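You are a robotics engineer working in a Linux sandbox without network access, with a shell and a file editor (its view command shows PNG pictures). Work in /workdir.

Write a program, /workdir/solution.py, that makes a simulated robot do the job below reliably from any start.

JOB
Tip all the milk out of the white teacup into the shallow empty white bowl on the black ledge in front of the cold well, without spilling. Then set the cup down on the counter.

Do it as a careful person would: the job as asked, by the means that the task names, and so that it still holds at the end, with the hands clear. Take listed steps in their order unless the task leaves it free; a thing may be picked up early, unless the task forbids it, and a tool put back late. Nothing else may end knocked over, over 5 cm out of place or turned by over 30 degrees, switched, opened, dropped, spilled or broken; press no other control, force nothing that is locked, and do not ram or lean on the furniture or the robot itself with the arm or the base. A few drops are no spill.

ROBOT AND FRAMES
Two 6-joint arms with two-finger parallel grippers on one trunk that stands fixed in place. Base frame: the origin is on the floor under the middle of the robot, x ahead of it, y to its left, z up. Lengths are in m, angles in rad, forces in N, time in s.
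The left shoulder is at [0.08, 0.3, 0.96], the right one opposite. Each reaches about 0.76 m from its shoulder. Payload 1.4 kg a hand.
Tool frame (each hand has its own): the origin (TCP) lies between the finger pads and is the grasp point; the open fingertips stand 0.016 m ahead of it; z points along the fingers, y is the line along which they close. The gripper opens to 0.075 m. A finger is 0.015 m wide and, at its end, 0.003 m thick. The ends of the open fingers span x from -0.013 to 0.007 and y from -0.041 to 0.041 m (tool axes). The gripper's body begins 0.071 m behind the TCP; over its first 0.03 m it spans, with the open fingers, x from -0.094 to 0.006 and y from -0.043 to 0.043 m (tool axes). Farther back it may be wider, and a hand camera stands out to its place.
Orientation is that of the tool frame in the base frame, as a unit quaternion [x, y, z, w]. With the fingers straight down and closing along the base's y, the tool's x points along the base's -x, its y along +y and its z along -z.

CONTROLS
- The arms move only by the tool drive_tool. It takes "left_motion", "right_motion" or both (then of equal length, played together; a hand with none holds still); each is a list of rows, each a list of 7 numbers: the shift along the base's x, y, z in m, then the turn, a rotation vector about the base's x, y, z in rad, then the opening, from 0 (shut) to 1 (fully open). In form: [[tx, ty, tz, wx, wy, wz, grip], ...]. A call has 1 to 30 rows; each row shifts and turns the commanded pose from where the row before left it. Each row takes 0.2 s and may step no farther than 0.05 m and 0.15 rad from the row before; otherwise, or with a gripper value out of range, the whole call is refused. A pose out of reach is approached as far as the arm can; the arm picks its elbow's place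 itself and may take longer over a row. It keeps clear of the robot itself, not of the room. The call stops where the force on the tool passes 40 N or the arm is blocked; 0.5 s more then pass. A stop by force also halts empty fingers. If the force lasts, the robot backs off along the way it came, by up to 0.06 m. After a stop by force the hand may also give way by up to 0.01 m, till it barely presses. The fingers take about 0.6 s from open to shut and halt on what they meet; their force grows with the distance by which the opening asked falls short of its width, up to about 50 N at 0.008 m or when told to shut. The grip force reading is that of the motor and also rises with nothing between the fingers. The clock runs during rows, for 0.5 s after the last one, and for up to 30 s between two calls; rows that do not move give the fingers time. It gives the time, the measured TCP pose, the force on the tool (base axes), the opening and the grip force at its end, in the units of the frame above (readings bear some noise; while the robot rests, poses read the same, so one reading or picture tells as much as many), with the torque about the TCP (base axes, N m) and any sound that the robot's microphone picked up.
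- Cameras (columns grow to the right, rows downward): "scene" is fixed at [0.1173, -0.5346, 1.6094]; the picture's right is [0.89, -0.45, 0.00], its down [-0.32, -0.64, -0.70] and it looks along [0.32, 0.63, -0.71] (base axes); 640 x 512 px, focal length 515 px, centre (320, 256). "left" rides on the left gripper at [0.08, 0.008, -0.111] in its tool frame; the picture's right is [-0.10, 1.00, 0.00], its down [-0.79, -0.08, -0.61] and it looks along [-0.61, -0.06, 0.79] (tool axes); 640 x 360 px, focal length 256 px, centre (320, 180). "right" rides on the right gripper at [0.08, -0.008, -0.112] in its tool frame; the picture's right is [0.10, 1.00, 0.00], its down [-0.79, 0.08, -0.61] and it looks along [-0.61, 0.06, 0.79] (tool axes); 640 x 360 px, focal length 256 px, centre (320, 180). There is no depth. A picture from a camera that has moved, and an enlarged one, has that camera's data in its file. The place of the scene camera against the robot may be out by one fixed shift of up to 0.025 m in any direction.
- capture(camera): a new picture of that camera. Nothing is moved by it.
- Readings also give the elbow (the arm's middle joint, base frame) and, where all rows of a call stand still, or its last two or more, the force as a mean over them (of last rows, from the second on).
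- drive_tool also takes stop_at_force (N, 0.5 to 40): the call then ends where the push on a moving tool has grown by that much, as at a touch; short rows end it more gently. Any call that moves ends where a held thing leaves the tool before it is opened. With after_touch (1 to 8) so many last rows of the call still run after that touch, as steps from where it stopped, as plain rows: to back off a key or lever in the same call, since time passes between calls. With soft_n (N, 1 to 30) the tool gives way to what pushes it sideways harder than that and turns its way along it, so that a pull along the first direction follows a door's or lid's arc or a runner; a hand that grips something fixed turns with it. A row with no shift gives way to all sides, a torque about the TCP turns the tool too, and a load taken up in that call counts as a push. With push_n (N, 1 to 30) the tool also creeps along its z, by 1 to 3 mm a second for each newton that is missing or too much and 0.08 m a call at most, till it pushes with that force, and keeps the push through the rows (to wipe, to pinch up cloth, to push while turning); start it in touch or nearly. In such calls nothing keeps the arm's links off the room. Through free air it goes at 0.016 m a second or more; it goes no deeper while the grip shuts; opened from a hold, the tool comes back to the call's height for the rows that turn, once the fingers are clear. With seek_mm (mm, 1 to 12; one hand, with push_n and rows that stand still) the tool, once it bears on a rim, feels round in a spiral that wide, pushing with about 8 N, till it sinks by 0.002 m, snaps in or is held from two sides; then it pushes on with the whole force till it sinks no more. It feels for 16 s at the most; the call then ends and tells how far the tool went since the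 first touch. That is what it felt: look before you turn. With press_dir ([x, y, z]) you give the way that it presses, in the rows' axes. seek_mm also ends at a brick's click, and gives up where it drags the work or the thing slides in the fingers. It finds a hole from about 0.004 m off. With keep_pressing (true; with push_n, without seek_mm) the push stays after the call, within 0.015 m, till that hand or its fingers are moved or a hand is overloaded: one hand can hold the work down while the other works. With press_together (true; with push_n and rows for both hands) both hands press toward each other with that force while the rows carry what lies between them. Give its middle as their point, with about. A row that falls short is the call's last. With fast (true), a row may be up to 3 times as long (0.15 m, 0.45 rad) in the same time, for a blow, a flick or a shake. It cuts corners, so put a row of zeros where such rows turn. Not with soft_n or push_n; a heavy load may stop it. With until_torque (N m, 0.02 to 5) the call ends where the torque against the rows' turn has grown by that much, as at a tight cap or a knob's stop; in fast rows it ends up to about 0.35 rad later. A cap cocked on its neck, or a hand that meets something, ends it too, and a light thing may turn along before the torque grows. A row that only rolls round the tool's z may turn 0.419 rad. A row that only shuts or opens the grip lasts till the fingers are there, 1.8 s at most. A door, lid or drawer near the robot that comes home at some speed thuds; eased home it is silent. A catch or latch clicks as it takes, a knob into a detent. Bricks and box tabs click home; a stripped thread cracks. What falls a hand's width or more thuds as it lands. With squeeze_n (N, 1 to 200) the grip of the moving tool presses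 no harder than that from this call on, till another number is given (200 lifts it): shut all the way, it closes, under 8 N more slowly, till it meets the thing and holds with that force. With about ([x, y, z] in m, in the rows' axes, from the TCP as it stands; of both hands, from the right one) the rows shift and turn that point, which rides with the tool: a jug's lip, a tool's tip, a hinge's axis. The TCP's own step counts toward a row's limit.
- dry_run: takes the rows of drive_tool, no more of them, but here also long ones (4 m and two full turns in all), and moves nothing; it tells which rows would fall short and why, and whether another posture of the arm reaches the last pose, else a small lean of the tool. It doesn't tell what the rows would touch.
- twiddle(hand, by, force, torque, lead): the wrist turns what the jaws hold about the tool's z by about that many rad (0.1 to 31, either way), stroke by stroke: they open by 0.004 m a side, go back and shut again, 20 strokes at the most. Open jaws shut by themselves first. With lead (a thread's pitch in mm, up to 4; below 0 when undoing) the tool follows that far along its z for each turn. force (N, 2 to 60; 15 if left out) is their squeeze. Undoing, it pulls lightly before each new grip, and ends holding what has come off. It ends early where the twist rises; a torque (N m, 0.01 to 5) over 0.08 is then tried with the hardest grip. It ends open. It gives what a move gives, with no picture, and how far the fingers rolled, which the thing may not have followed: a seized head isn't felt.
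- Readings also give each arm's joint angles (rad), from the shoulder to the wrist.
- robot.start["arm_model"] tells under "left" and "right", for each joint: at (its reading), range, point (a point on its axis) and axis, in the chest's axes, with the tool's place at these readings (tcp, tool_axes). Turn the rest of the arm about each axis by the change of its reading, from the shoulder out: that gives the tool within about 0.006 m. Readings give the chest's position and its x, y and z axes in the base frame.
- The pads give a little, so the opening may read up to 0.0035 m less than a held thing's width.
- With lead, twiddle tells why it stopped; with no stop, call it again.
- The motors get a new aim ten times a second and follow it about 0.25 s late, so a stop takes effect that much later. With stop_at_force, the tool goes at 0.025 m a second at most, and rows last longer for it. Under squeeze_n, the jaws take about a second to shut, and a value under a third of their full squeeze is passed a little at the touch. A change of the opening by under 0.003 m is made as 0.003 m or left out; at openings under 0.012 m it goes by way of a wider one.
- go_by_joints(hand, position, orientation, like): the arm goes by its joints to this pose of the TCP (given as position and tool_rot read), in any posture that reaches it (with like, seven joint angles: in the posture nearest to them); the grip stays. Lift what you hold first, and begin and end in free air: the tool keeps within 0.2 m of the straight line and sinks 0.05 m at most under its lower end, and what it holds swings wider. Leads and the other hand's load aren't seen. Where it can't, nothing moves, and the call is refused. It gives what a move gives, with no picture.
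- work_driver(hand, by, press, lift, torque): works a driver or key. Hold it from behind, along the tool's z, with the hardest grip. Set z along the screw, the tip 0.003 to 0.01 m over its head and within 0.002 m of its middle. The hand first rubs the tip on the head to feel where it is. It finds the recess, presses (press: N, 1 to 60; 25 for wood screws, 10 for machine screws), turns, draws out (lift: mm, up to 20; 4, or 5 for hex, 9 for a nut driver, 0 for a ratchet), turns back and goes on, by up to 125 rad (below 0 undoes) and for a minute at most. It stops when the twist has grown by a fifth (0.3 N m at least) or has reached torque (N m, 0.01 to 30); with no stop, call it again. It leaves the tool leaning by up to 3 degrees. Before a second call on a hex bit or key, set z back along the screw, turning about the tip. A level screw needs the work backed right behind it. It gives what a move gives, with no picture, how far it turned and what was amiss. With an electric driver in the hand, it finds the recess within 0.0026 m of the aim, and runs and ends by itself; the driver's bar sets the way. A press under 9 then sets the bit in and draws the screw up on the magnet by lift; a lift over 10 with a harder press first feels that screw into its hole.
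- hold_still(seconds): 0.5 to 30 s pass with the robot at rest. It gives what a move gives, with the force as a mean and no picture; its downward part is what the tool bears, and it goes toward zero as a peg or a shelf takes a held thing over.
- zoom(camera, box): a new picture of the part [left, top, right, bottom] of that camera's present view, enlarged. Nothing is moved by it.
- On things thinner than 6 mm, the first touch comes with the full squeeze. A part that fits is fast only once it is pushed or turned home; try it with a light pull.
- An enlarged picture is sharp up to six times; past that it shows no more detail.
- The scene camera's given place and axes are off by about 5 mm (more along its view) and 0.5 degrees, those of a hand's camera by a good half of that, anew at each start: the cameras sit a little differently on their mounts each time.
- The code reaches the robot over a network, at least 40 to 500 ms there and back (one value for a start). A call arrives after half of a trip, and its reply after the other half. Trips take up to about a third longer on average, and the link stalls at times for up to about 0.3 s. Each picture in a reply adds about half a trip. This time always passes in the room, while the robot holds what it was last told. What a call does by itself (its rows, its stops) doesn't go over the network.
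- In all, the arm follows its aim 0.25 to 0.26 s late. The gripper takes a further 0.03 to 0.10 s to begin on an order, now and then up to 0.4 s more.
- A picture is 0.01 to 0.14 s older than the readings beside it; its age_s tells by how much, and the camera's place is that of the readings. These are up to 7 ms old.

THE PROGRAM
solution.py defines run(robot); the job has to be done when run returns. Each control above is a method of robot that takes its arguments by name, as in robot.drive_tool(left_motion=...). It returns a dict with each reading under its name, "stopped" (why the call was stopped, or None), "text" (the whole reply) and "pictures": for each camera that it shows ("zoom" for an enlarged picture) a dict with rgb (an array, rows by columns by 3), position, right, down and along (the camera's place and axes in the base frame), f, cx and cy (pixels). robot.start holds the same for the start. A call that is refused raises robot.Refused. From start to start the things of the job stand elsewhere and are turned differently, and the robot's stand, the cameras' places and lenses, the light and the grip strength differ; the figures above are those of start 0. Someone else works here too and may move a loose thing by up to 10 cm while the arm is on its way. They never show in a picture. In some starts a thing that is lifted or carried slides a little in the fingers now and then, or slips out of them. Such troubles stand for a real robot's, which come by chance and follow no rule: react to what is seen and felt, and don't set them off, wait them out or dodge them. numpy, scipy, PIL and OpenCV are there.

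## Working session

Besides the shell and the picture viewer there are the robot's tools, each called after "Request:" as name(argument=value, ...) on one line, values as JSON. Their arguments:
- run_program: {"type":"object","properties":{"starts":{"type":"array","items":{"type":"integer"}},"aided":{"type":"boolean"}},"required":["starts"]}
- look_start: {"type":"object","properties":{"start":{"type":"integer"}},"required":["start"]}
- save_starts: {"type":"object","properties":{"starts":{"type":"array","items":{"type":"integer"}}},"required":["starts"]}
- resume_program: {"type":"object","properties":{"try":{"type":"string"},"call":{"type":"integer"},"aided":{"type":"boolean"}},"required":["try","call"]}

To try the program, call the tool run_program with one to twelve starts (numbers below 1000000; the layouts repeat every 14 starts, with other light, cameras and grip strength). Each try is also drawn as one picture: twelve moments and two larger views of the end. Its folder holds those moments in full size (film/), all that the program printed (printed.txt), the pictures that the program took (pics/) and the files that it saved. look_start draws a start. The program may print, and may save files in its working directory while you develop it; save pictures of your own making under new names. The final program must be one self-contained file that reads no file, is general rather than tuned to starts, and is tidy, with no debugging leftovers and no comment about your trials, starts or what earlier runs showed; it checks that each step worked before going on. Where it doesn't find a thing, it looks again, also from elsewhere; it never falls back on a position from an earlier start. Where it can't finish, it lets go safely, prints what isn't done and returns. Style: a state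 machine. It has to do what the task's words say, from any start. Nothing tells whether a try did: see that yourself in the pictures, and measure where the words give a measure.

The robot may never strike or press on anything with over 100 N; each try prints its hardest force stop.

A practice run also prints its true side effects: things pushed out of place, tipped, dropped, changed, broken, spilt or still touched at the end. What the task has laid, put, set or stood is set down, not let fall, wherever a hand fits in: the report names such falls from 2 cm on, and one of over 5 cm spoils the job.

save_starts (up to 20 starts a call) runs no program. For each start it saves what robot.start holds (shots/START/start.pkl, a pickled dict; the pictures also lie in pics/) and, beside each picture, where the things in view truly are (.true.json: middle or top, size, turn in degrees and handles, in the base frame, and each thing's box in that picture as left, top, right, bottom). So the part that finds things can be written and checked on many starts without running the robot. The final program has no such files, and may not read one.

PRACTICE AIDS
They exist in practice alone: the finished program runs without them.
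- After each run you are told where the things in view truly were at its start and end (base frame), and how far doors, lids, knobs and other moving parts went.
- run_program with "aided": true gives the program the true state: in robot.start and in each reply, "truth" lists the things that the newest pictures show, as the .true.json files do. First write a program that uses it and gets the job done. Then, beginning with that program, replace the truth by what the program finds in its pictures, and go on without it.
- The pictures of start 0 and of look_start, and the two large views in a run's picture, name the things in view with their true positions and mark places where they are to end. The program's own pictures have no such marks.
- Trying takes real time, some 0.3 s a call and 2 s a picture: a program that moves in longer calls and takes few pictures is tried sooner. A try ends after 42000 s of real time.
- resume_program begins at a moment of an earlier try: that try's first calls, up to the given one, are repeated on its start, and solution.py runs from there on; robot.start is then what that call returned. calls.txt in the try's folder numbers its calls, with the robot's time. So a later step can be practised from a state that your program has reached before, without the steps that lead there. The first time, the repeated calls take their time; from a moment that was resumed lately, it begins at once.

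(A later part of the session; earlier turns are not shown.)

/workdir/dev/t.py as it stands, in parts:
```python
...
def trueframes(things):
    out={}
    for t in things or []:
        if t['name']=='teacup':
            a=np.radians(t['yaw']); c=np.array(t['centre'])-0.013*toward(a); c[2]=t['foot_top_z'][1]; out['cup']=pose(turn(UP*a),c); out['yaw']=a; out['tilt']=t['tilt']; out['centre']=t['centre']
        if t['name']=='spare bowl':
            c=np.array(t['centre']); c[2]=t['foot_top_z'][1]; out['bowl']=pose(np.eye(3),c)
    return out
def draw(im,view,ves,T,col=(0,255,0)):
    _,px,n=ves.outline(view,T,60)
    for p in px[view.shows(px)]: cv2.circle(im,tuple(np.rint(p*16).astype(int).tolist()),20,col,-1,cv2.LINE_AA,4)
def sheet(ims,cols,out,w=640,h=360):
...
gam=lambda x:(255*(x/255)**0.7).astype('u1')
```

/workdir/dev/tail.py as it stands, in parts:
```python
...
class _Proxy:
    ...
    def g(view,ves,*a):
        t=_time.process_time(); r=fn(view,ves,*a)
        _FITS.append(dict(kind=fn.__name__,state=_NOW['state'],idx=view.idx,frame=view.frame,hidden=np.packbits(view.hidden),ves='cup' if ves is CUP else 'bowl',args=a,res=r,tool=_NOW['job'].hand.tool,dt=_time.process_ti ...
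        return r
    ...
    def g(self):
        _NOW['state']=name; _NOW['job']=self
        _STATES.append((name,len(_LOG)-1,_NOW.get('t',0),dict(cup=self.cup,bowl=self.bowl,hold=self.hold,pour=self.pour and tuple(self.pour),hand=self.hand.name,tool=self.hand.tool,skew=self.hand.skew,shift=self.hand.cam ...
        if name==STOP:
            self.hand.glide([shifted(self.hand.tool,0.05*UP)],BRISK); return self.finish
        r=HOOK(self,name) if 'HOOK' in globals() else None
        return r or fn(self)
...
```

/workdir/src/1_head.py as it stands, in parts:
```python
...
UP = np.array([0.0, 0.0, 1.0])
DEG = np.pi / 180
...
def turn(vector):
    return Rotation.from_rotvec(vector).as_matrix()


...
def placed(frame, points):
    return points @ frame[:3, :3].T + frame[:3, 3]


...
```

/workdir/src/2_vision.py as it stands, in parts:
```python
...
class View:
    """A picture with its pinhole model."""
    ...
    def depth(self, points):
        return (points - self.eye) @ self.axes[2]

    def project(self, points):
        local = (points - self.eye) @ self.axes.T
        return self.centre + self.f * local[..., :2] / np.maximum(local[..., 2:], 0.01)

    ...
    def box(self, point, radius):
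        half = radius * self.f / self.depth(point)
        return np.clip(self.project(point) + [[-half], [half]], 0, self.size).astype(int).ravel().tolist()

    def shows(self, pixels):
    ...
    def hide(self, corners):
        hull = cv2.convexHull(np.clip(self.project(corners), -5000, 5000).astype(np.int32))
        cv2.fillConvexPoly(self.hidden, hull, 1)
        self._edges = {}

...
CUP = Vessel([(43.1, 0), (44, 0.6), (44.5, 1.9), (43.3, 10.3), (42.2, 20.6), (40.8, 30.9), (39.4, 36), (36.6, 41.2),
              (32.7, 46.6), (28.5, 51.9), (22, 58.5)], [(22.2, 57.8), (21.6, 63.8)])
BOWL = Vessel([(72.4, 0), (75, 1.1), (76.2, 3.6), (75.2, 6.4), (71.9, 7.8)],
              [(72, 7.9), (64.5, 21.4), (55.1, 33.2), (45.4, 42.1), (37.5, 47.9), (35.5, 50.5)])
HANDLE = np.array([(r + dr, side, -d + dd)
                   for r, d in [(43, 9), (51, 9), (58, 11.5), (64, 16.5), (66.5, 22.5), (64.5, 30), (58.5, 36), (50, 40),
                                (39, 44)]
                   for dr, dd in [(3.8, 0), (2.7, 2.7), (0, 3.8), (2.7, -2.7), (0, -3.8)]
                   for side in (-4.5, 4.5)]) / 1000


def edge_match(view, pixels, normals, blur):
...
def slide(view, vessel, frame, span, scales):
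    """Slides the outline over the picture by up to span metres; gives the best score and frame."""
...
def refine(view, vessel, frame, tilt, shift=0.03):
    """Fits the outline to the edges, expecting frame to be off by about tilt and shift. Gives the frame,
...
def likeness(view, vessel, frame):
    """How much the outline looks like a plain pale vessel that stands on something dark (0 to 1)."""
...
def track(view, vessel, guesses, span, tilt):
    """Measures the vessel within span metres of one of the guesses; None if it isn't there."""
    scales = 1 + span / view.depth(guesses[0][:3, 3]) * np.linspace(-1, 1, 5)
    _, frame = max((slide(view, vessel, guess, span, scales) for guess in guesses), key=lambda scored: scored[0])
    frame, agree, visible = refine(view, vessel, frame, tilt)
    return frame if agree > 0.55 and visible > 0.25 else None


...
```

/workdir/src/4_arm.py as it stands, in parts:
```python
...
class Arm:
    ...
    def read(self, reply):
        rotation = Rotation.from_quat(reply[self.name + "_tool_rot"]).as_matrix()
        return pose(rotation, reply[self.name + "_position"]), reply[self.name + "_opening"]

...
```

Request:
run_program(starts=[20,21], aided=true)

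```text
start 20: the program ran to its end; ended at 90 s after 60 calls; force stops 0; side effects: none; picture: runs/008_start20/film.png
truly, at the start (base frame, m): teacup middle [0.47, -0.205, 0.935], turned 173.0 degrees; spare bowl middle [0.541, -0.052, 0.929], turned 123.0 degrees; fridge switch middle [0.349, -0.26, 0.797], turned to 10.0 degrees (shut -10.0, open 10.0); fridge thermostat middle [0.331, -0.344, 0.794], turned to -25.0 degrees (shut -75.0, open 75.0); cooling switch middle [0.412, 0.256, 0.797], turned to 10.0 degrees (shut -10.0, open 10.0); canopy light switch middle [0.421, 0.33, 0.797], turned to 10.0 degrees (shut -10.0, open 10.0); cold well thermostat middle [0.394, 0.172, 0.794], turned to -25.0 degrees (shut -75.0, open 75.0); foil lid middle [0.682, -0.242, 0.831], its own corners [[0.654, -0.242, 0.833], [0.688, -0.271, 0.84], [0.711, -0.241, 0.83], [0.677, -0.214, 0.823]], 100% lying open; cream cheese portion middle [0.687, -0.215, 0.794], turned -138.0 degrees; foil lid middle [0.692, -0.216, 0.8], its own corners [[0.7, -0.188, 0.796], [0.671, -0.212, 0.822], [0.685, -0.244, 0.803], [0.712, -0.219, 0.779]], 90% lying open; foil lid middle [0.707, -0.202, 0.835], its own corners [[0.683, -0.2, 0.82], [0.696, -0.218, 0.86], [0.732, -0.204, 0.851], [0.717, -0.186, 0.813]], 64% lying open; foil lid middle [0.712, -0.242, 0.832], its own corners [[0.7, -0.256, 0.854], [0.728, -0.221, 0.848], [0.725, -0.229, 0.81], [0.697, -0.262, 0.817]], 21% lying open; foil lid middle [0.709, -0.211, 0.815], its own corners [[0.68, -0.213, 0.815], [0.715, -0.237, 0.832], [0.738, -0.209, 0.816], [0.703, -0.188, 0.8]], 100% lying open; foil lid middle [0.71, -0.172, 0.829], its own corners [[0.692, -0.15, 0.823], [0.692, -0.196, 0.82], [0.728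, -0.193, 0.836], [0.726, -0.15, 0.838]], 100% lying open; cream cheese portion middle [0.718, -0.247, 0.832], turned 50.0 degrees; foil lid middle [0.722, -0.213, 0.798], its own corners [[0.712, -0.189, 0.785], [0.695, -0.228, 0.802], [0.732, -0.237, 0.811], [0.747, -0.199, 0.795]], 100% lying open
truly, at the end (base frame, m): teacup middle [0.47, -0.205, 0.935], turned 173.0 degrees; spare bowl middle [0.541, -0.052, 0.929], turned 123.0 degrees; fridge switch middle [0.349, -0.26, 0.797], turned to 10.0 degrees (shut -10.0, open 10.0); fridge thermostat middle [0.331, -0.344, 0.794], turned to -25.0 degrees (shut -75.0, open 75.0); foil lid middle [0.682, -0.242, 0.831], its own corners [[0.654, -0.242, 0.833], [0.688, -0.271, 0.84], [0.711, -0.241, 0.83], [0.677, -0.214, 0.823]], 100% lying open; foil lid middle [0.712, -0.242, 0.832], its own corners [[0.7, -0.256, 0.854], [0.728, -0.221, 0.848], [0.725, -0.229, 0.81], [0.697, -0.262, 0.817]], 21% lying open; foil lid middle [0.707, -0.202, 0.835], its own corners [[0.683, -0.2, 0.82], [0.696, -0.218, 0.86], [0.732, -0.204, 0.851], [0.717, -0.186, 0.813]], 64% lying open; cream cheese portion middle [0.718, -0.247, 0.832], turned 50.0 degrees; foil lid middle [0.692, -0.216, 0.8], its own corners [[0.7, -0.188, 0.796], [0.671, -0.212, 0.822], [0.685, -0.244, 0.803], [0.712, -0.219, 0.779]], 90% lying open; foil lid middle [0.73, -0.267, 0.825], its own corners [[0.71, -0.25, 0.813], [0.71, -0.287, 0.839], [0.749, -0.284, 0.838], [0.748, -0.248, 0.813]], 98% lying open; foil lid middle [0.709, -0.211, 0.815], its own corners [[0.68, -0.213, 0.815], [0.715, -0.237, 0.832], [0.738, -0.209, 0.816], [0.703, -0.188, 0.8]], 100% lying open; foil lid middle [0.71, -0.172, 0.829], its own corners [[0.692, -0.15, 0.823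], [0.692, -0.196, 0.82], [0.728, -0.193, 0.836], [0.726, -0.15, 0.838]], 100% lying open; cream cheese portion middle [0.687, -0.215, 0.794], turned -138.0 degrees; foil lid middle [0.744, -0.221, 0.83], its own corners [[0.751, -0.193, 0.829], [0.727, -0.222, 0.804], [0.737, -0.249, 0.831], [0.76, -0.22, 0.854]], 69% lying open; cream cheese portion middle [0.751, -0.223, 0.825], turned -128.0 degrees; foil lid middle [0.722, -0.213, 0.798], its own corners [[0.712, -0.189, 0.785], [0.695, -0.228, 0.802], [0.732, -0.237, 0.811], [0.747, -0.199, 0.795]], 100% lying open
truly, parts that move: fridge switch turns from -10 (shut) to 10 (open) degrees: 10 at the start, 10 to 10 on the way, 10 at the end; fridge thermostat turns from -75 (shut) to 75 (open) degrees: -25 at the start, -25 to -25 on the way, -25 at the end; cooling switch turns from -10 (shut) to 10 (open) degrees: 10 at the start, 10 to 10 on the way, 10 at the end; canopy light switch turns from -10 (shut) to 10 (open) degrees: 10 at the start, 10 to 10 on the way, 10 at the end; cold well thermostat turns from -75 (shut) to 75 (open) degrees: -25 at the start, -25 to -25 on the way, -25 at the end
Not done: the milk is not all in the bowl.
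surv0 choo1 insp7 hove12 stra18 with20 insp22 hove27 stra33 with36 insp38 hove43 stra49 stra53 pinc57 fini58

start 21: the program ran to its end; ended at 59 s after 42 calls; force stops 0; side effects: none; picture: runs/008_start21/film.png
truly, at the start (base frame, m): teacup middle [0.56, -0.025, 0.929], turned -37.0 degrees; spare bowl middle [0.527, 0.16, 0.923], turned -170.0 degrees; fridge thermostat middle [0.431, -0.205, 0.789], turned to -25.0 degrees (shut -75.0, open 75.0); cold well thermostat middle [0.411, 0.315, 0.789], turned to -25.0 degrees (shut -75.0, open 75.0); cooling switch middle [0.415, 0.4, 0.791], turned to 10.0 degrees (shut -10.0, open 10.0); fridge switch middle [0.435, -0.119, 0.791], turned to 10.0 degrees (shut -10.0, open 10.0); canopy light switch middle [0.413, 0.475, 0.791], turned to 10.0 degrees (shut -10.0, open 10.0); foil lid middle [0.761, -0.048, 0.826], its own corners [[0.733, -0.053, 0.828], [0.772, -0.076, 0.835], [0.789, -0.043, 0.824], [0.751, -0.022, 0.818]], 100% lying open
truly, at the end (base frame, m): teacup middle [0.56, -0.025, 0.929], turned -37.0 degrees; spare bowl middle [0.527, 0.16, 0.923], turned -170.0 degrees; cold well thermostat middle [0.411, 0.315, 0.789], turned to -25.0 degrees (shut -75.0, open 75.0); cooling switch middle [0.415, 0.4, 0.791], turned to 10.0 degrees (shut -10.0, open 10.0); fridge thermostat middle [0.431, -0.205, 0.789], turned to -25.0 degrees (shut -75.0, open 75.0); canopy light switch middle [0.413, 0.475, 0.791], turned to 10.0 degrees (shut -10.0, open 10.0)
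truly, parts that move: fridge thermostat turns from -75 (shut) to 75 (open) degrees: -25 at the start, -25 to -25 on the way, -25 at the end; cold well thermostat turns from -75 (shut) to 75 (open) degrees: -25 at the start, -25 to -25 on the way, -25 at the end; cooling switch turns from -10 (shut) to 10 (open) degrees: 10 at the start, 10 to 10 on the way, 10 at the end; fridge switch turns from -10 (shut) to 10 (open) degrees: 10 at the start, 10 to 10 on the way, 10 at the end; canopy light switch turns from -10 (shut) to 10 (open) degrees: 10 at the start, 10 to 10 on the way, 10 at the end
Not done: the milk is not all in the bowl.
surv0 choo1 insp7 hove12 with18 insp20 hove25 stra31 stra35 pinc39 fini40
```

```bash
cd /workdir && cat >> dev/t.py <<'E'
def load(d): return pickle.load(open(f'/workdir/runs/{d}/log.pkl','rb'))
def pic(L,i): return list(L[i][3]['pictures'].values())[0]
def cam(L,i): return L[i][2].get('camera')
def fitview(L,f):
    V=View(pic(L,f['idx'])); V.frame=f['frame']; V.hidden=np.unpackbits(f['hidden'])[:V.hidden.size].reshape(V.hidden.shape).copy(); return V
def truth_at(L,i):
    out={}
    for k in range(i+1): out.update(trueframes(L[k][3].get('truth')))
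    return out
VES={'cup':CUP,'bowl':BOWL}
def fitsheet(d,keep=lambda L,f:True):
    L,F,S=load(d); ims={}
    for f in F:
        if not keep(L,f): continue
        V=fitview(L,f)
        im=ims.setdefault(f['idx'],[gam(V.rgb),f"{d[4:]} {f['idx']} {f['state']}",V])[0]
        if f['res'] is not None: draw(im,V,VES[f['ves']],f['res'])
        elif f['kind']=='track': draw(im,V,VES[f['ves']],f['args'][0][0],(255,0,0))
    return [(im[::-1,::-1] if cam(L,i)!='scene' else im,lab) for i,(im,lab,V) in ims.items()]
E
cat > dev/fits.py <<'E'
from t import *
ims=[]
for d in sys.argv[1:]:
    L,F,S=load(d); print(d,'shift',S[-1][3]['shift']*1e3)
    for f in F:
        V=fitview(L,f); tf=truth_at(L,f['idx']); T=f['res']; o=[f['idx'],f['state'][:5],cam(L,f['idx'])[0],f['kind'][0],f['ves']]
        if T is None: o+=['NONE']
        else:
            _,ag,vis=refine(V,VES[f['ves']],T,0.01)
            o+=[np.rint((T[:3,3]-tf[f['ves']][:3,3])*1e3).astype(int) if f['ves'] in tf else T[:3,3]*1e3,T[:2,2]/DEG,'a%.2f v%.2f'%(ag,vis)]
            if f['kind']=='search': o+=['l%.2f'%likeness(V,VES[f['ves']],T)]
        print(*o,'%.1fs'%f['dt'])
    ims+=fitsheet(d,lambda L,f:cam(L,f['idx'])!='scene')
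sheet(ims[:24],4,'/tmp/s.png',480,270)
E
python3 dev/fits.py 008_start20 008_start21
```

```text
008_start20 shift [ 0.9  1.5 -2. ]
1 surve s s cup [ 0  1 12] [-0.1 -0.1] a0.99 v1.00 l0.90 0.7s
1 surve s s bowl [ 1  1 12] [-0.1 -0.3] a1.00 v1.00 l0.98 0.4s
9 inspe r s cup [-1 11  5] [ 0.4 -3.1] a0.91 v0.93 l0.82 0.5s
9 inspe r s bowl [ 3 11 13] [ 0.3 -3.6] a0.97 v1.00 l0.84 0.2s
10 inspe l s bowl [ 35 -70 -21] [-4.6 -1.5] a0.65 v1.00 l0.60 0.2s
11 inspe s s bowl [ 1  1 13] [-0.1 -0.5] a1.00 v1.00 l0.98 0.2s
14 hover r t cup [2 1 8] [1.5 2.4] a0.78 v0.80 0.0s
15 hover l t bowl [ 36 -73 -22] [-4.6 -1.5] a0.66 v1.00 0.0s
17 hover r t cup [2 5 9] [0.1 0.4] a0.84 v0.66 0.0s
18 hover l t bowl [ 36 -71 -21] [-4.6 -1.5] a0.66 v1.00 0.0s
20 strad r t cup NONE 0.0s
22 withd r t cup NONE 0.0s
24 inspe r s cup [2 8 7] [-1.4 -2.8] a0.93 v1.00 l0.84 0.4s
24 inspe r s bowl [ 7  7 15] [-1.1 -3.2] a0.96 v0.93 l0.83 0.3s
25 inspe l s bowl [ 35 -69 -20] [-4.4 -1.7] a0.66 v1.00 l0.59 0.2s
26 inspe s s bowl [ 1  1 13] [-0.1 -0.5] a1.00 v1.00 l0.98 0.2s
29 hover r t cup [3 1 6] [0.9 0.9] a0.80 v0.80 0.0s
30 hover l t bowl [ 35 -69 -20] [-4.5 -1.7] a0.68 v1.00 0.0s
32 hover r t cup [ 1  2 11] [-2.4  4.4] a0.61 v0.70 0.0s
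33 hover l t bowl [ 35 -70 -20] [-4.5 -1.7] a0.66 v1.00 0.0s
36 strad r t cup NONE 0.0s
38 withd r t cup [1 9 9] [ 2.6 -4.2] a0.83 v0.70 0.0s
40 inspe r s cup [-8  9 -1] [ 3.  -4.1] a0.95 v0.80 l0.84 0.5s
40 inspe r s bowl [2 6 6] [ 3.2 -4.5] a0.92 v1.00 l0.82 0.3s
41 inspe l s bowl [ 35 -69 -20] [-4.5 -1.9] a0.70 v1.00 l0.61 0.3s
42 inspe s s bowl [ 1  1 12] [-0.1 -0.5] a1.00 v1.00 l0.98 0.3s
45 hover r t cup [ 4 -1  7] [2.1 0.5] a0.74 v0.81 0.0s
46 hover l t bowl [ 35 -71 -21] [-4.5 -1.9] a0.73 v1.00 0.0s
48 hover r t cup [5 2 7] [-0.7 -0.6] a0.83 v0.66 0.0s
49 hover l t bowl [ 34 -68 -20] [-4.6 -1.9] a0.70 v1.00 0.0s
53 strad r t cup [7 3 6] [-0.3  0.2] a0.66 v0.90 0.0s
57 strad r t cup [6 5 6] [-0.3  0.2] a0.68 v0.93 0.0s
008_start21 shift [-1.8  2.2  7.7]
1 surve s s cup [10  4 18] [0.1 0. ] a0.92 v1.00 l0.85 0.8s
1 surve s s bowl [12 10 13] [-0.1 -0.1] a0.96 v1.00 l0.97 0.5s
9 inspe r s cup [-3 -1 -8] [ 2.7 -1.3] a0.95 v0.91 l0.85 0.4s
9 inspe r s bowl [-2  2 -5] [ 2.4 -1. ] a0.94 v1.00 l0.93 0.2s
10 inspe l s bowl [ 29 -60   0] [0.6 1.4] a0.69 v1.00 l0.68 0.2s
11 inspe s s bowl NONE 0.2s
14 hover r t cup [ 7 -7 -7] [1.3 1.1] a0.93 v0.58 0.0s
15 hover l t bowl [ 28 -60   0] [0.6 1.4] a0.68 v1.00 0.0s
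17 hover r t cup [10 -5 -5] [-0.1  0.1] a1.00 v0.65 0.0s
18 hover l t bowl [ 38 -81  -6] [0.5 1.4] a0.64 v1.00 0.0s
20 withd r t cup [ 9 -4 -3] [-0.2  0.1] a0.97 v0.70 0.0s
22 inspe r s cup [ 5 -4 -1] [ 0.2 -1.7] a0.95 v1.00 l0.87 0.5s
22 inspe r s bowl [9 0 3] [-0.1 -1.5] a0.93 v1.00 l0.89 0.3s
23 inspe l s bowl [ 26 -53   2] [0.9 1.6] a0.72 v1.00 l0.67 0.2s
24 inspe s s bowl NONE 0.2s
27 hover r t cup [ 8 -6 -7] [1.3 1.1] a0.96 v0.58 0.0s
28 hover l t bowl [ 26 -54   1] [0.9 1.6] a0.70 v1.00 0.0s
30 hover r t cup [10 -5 -4] [-0.1 -0.1] a1.00 v0.64 0.0s
31 hover l t bowl [ 26 -53   1] [0.9 1.6] a0.72 v1.00 0.0s
35 strad r t cup [10 -5 -4] [-0.2  0. ] a0.88 v0.88 0.0s
39 strad r t cup [10 -4 -4] [-0.4 -0. ] a0.96 v0.90 0.0s
```

View /tmp/s.png

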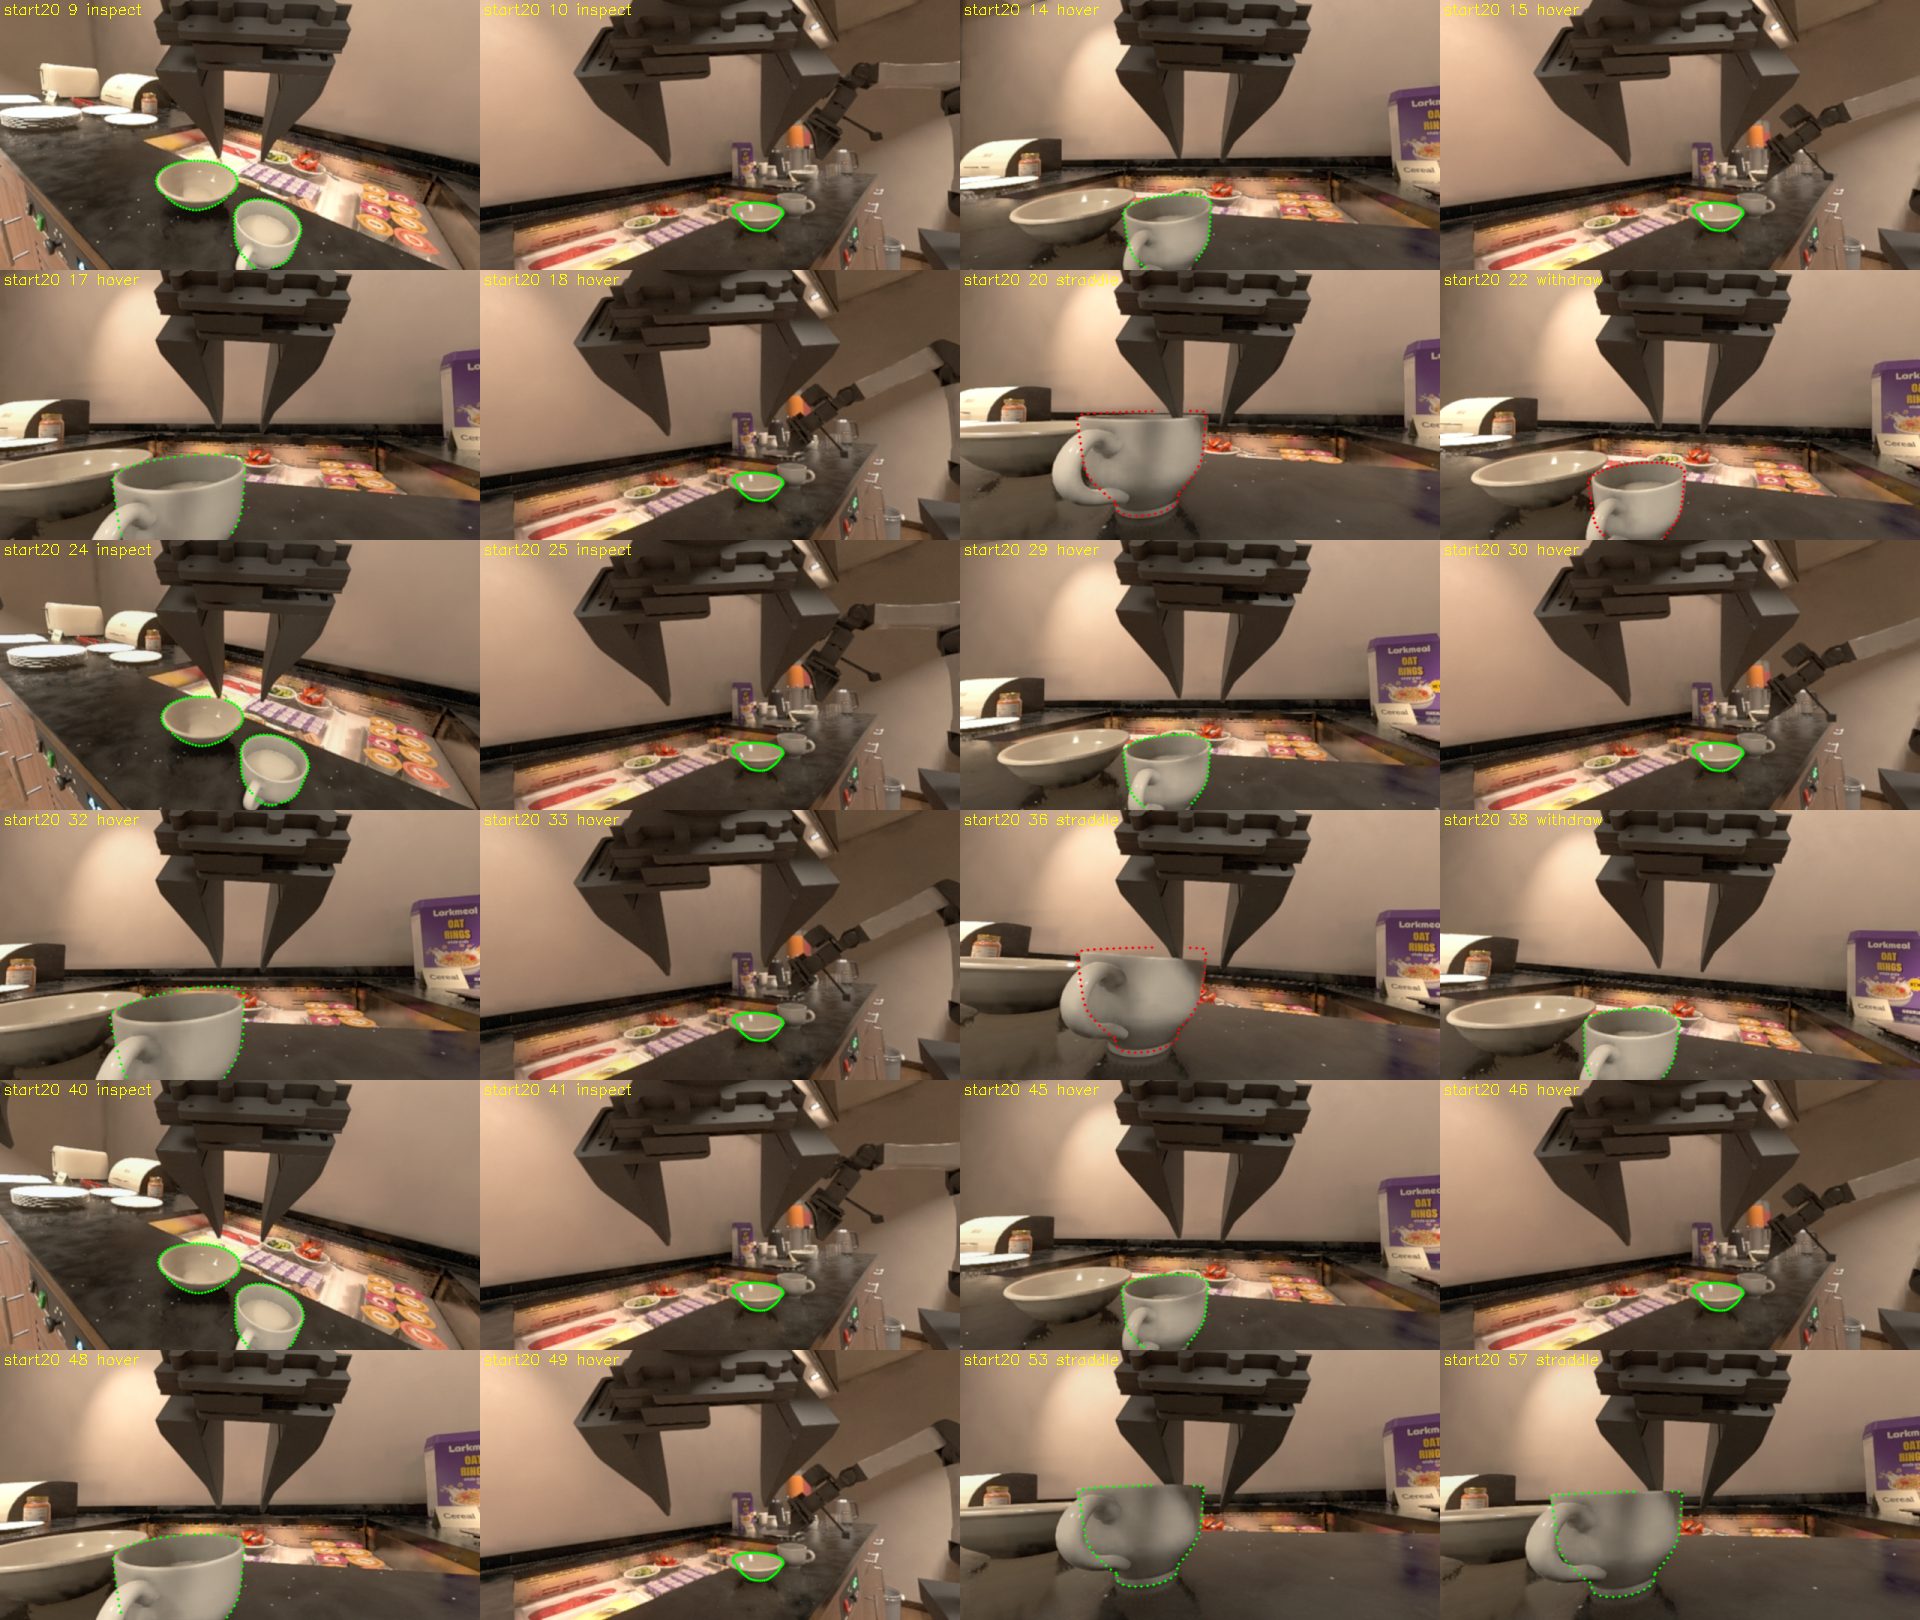

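```bash
cd /workdir && python3 - <<'E'
p='/workdir/src/2_vision.py'; s=open(p).read()
s=s.replace('''                   for side in (-4.5, 4.5)]) / 1000
''','''                   for side in (-4.5, 4.5)]) / 1000
HANDLE_ROOM = np.vstack([HANDLE @ turn(angle * UP) for angle in (-10 * DEG, 10 * DEG)])
''')
s=s.replace('''    frame, agree, visible = refine(view, vessel, frame, tilt)
    return frame if''','''    if vessel is CUP:
        view.hide(placed(frame, HANDLE_ROOM))
    frame, agree, visible = refine(view, vessel, frame, tilt)
    return frame if''')
s=s.replace('''        half = radius * self.f / self.depth(point)
        return np.clip(self.project(point) + [[-half], [half]], 0, self.size).astype(int).ravel().tolist()
''','''        """The part of the picture, of its own shape, that spans radius metres to each side of the point."""
        half = np.minimum(radius * self.f / self.depth(point) / self.size[0], 0.5) * self.size
        middle = np.clip(self.project(point), half, self.size - half)
        return np.r_[middle - half, middle + half].astype(int).tolist()
''')
open(p,'w').write(s)
E
cat > dev/refit.py <<'E'
from t import *
ims=[]
for d in sys.argv[1:]:
    L,F,S=load(d)
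    for f in F:
        if f['kind']!='track' or f['ves']!='cup': continue
        V=fitview(L,f); tf=truth_at(L,f['idx']); g,span,tilt=f['args']
        scales = 1 + span / V.depth(g[0][:3, 3]) * np.linspace(-1, 1, 5)
        sc,T0=slide(V,CUP,g[0],span,scales); V.hide(placed(T0,HANDLE_ROOM)); T,ag,vis=refine(V,CUP,T0,0.03)
        print(d[4:],f['idx'],f['state'][:5],'%.2f'%sc,np.rint((T0[:3,3]-tf['cup'][:3,3])*1e3),np.rint((T[:3,3]-tf['cup'][:3,3])*1e3),T[:2,2]/DEG,'a%.2f v%.2f'%(ag,vis))
        if ag<0.8:
            im=gam(V.rgb); draw(im,V,CUP,T); ims.append((im[::-1,::-1][150:,60:420],f"{d[4:]} {f['idx']}"))
sheet(ims[:12],3,'/tmp/s.png',540,315)
E
python3 dev/refit.py 008_start20
```

```text
start20 14 hover 0.49 [0. 0. 6.] [3. 1. 8.] [0.7 2.2] a0.87 v0.66
start20 17 hover 0.43 [4. 7. 8.] [2. 5. 9.] [-0.2 -0.4] a0.87 v0.56
start20 20 strad 0.45 [ 8.  8. 10.] [ 8.  4. 10.] [-0.6 -2.2] a0.69 v0.70
start20 22 withd 0.44 [ 2.  1. 18.] [ 1.  3. 18.] [0.4 0.8] a0.51 v0.66
start20 29 hover 0.50 [14.  4.  2.] [3. 1. 6.] [0.5 0.8] a0.88 v0.66
start20 32 hover 0.43 [4. 3. 9.] [ 2.  2. 11.] [-2.  4.] a0.66 v0.59
start20 36 strad 0.36 [12. 10.  8.] [16.  4.  9.] [ 0.2 -4.5] a0.64 v0.71
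start20 38 withd 0.46 [-0. 12.  9.] [ 1.  9. 10.] [ 1.1 -1.5] a0.73 v0.60
start20 45 hover 0.46 [-1. -1.  7.] [ 4. -1.  7.] [1.4 0.5] a0.83 v0.66
start20 48 hover 0.43 [6. 2. 8.] [5. 2. 7.] [-0.5 -0.3] a0.90 v0.56
start20 53 strad 0.40 [10.  7.  5.] [6. 2. 6.] [-1.1  0.2] a0.86 v0.68
start20 57 strad 0.38 [7. 8. 5.] [3. 3. 7.] [-1.6 -0.8] a0.85 v0.69
```

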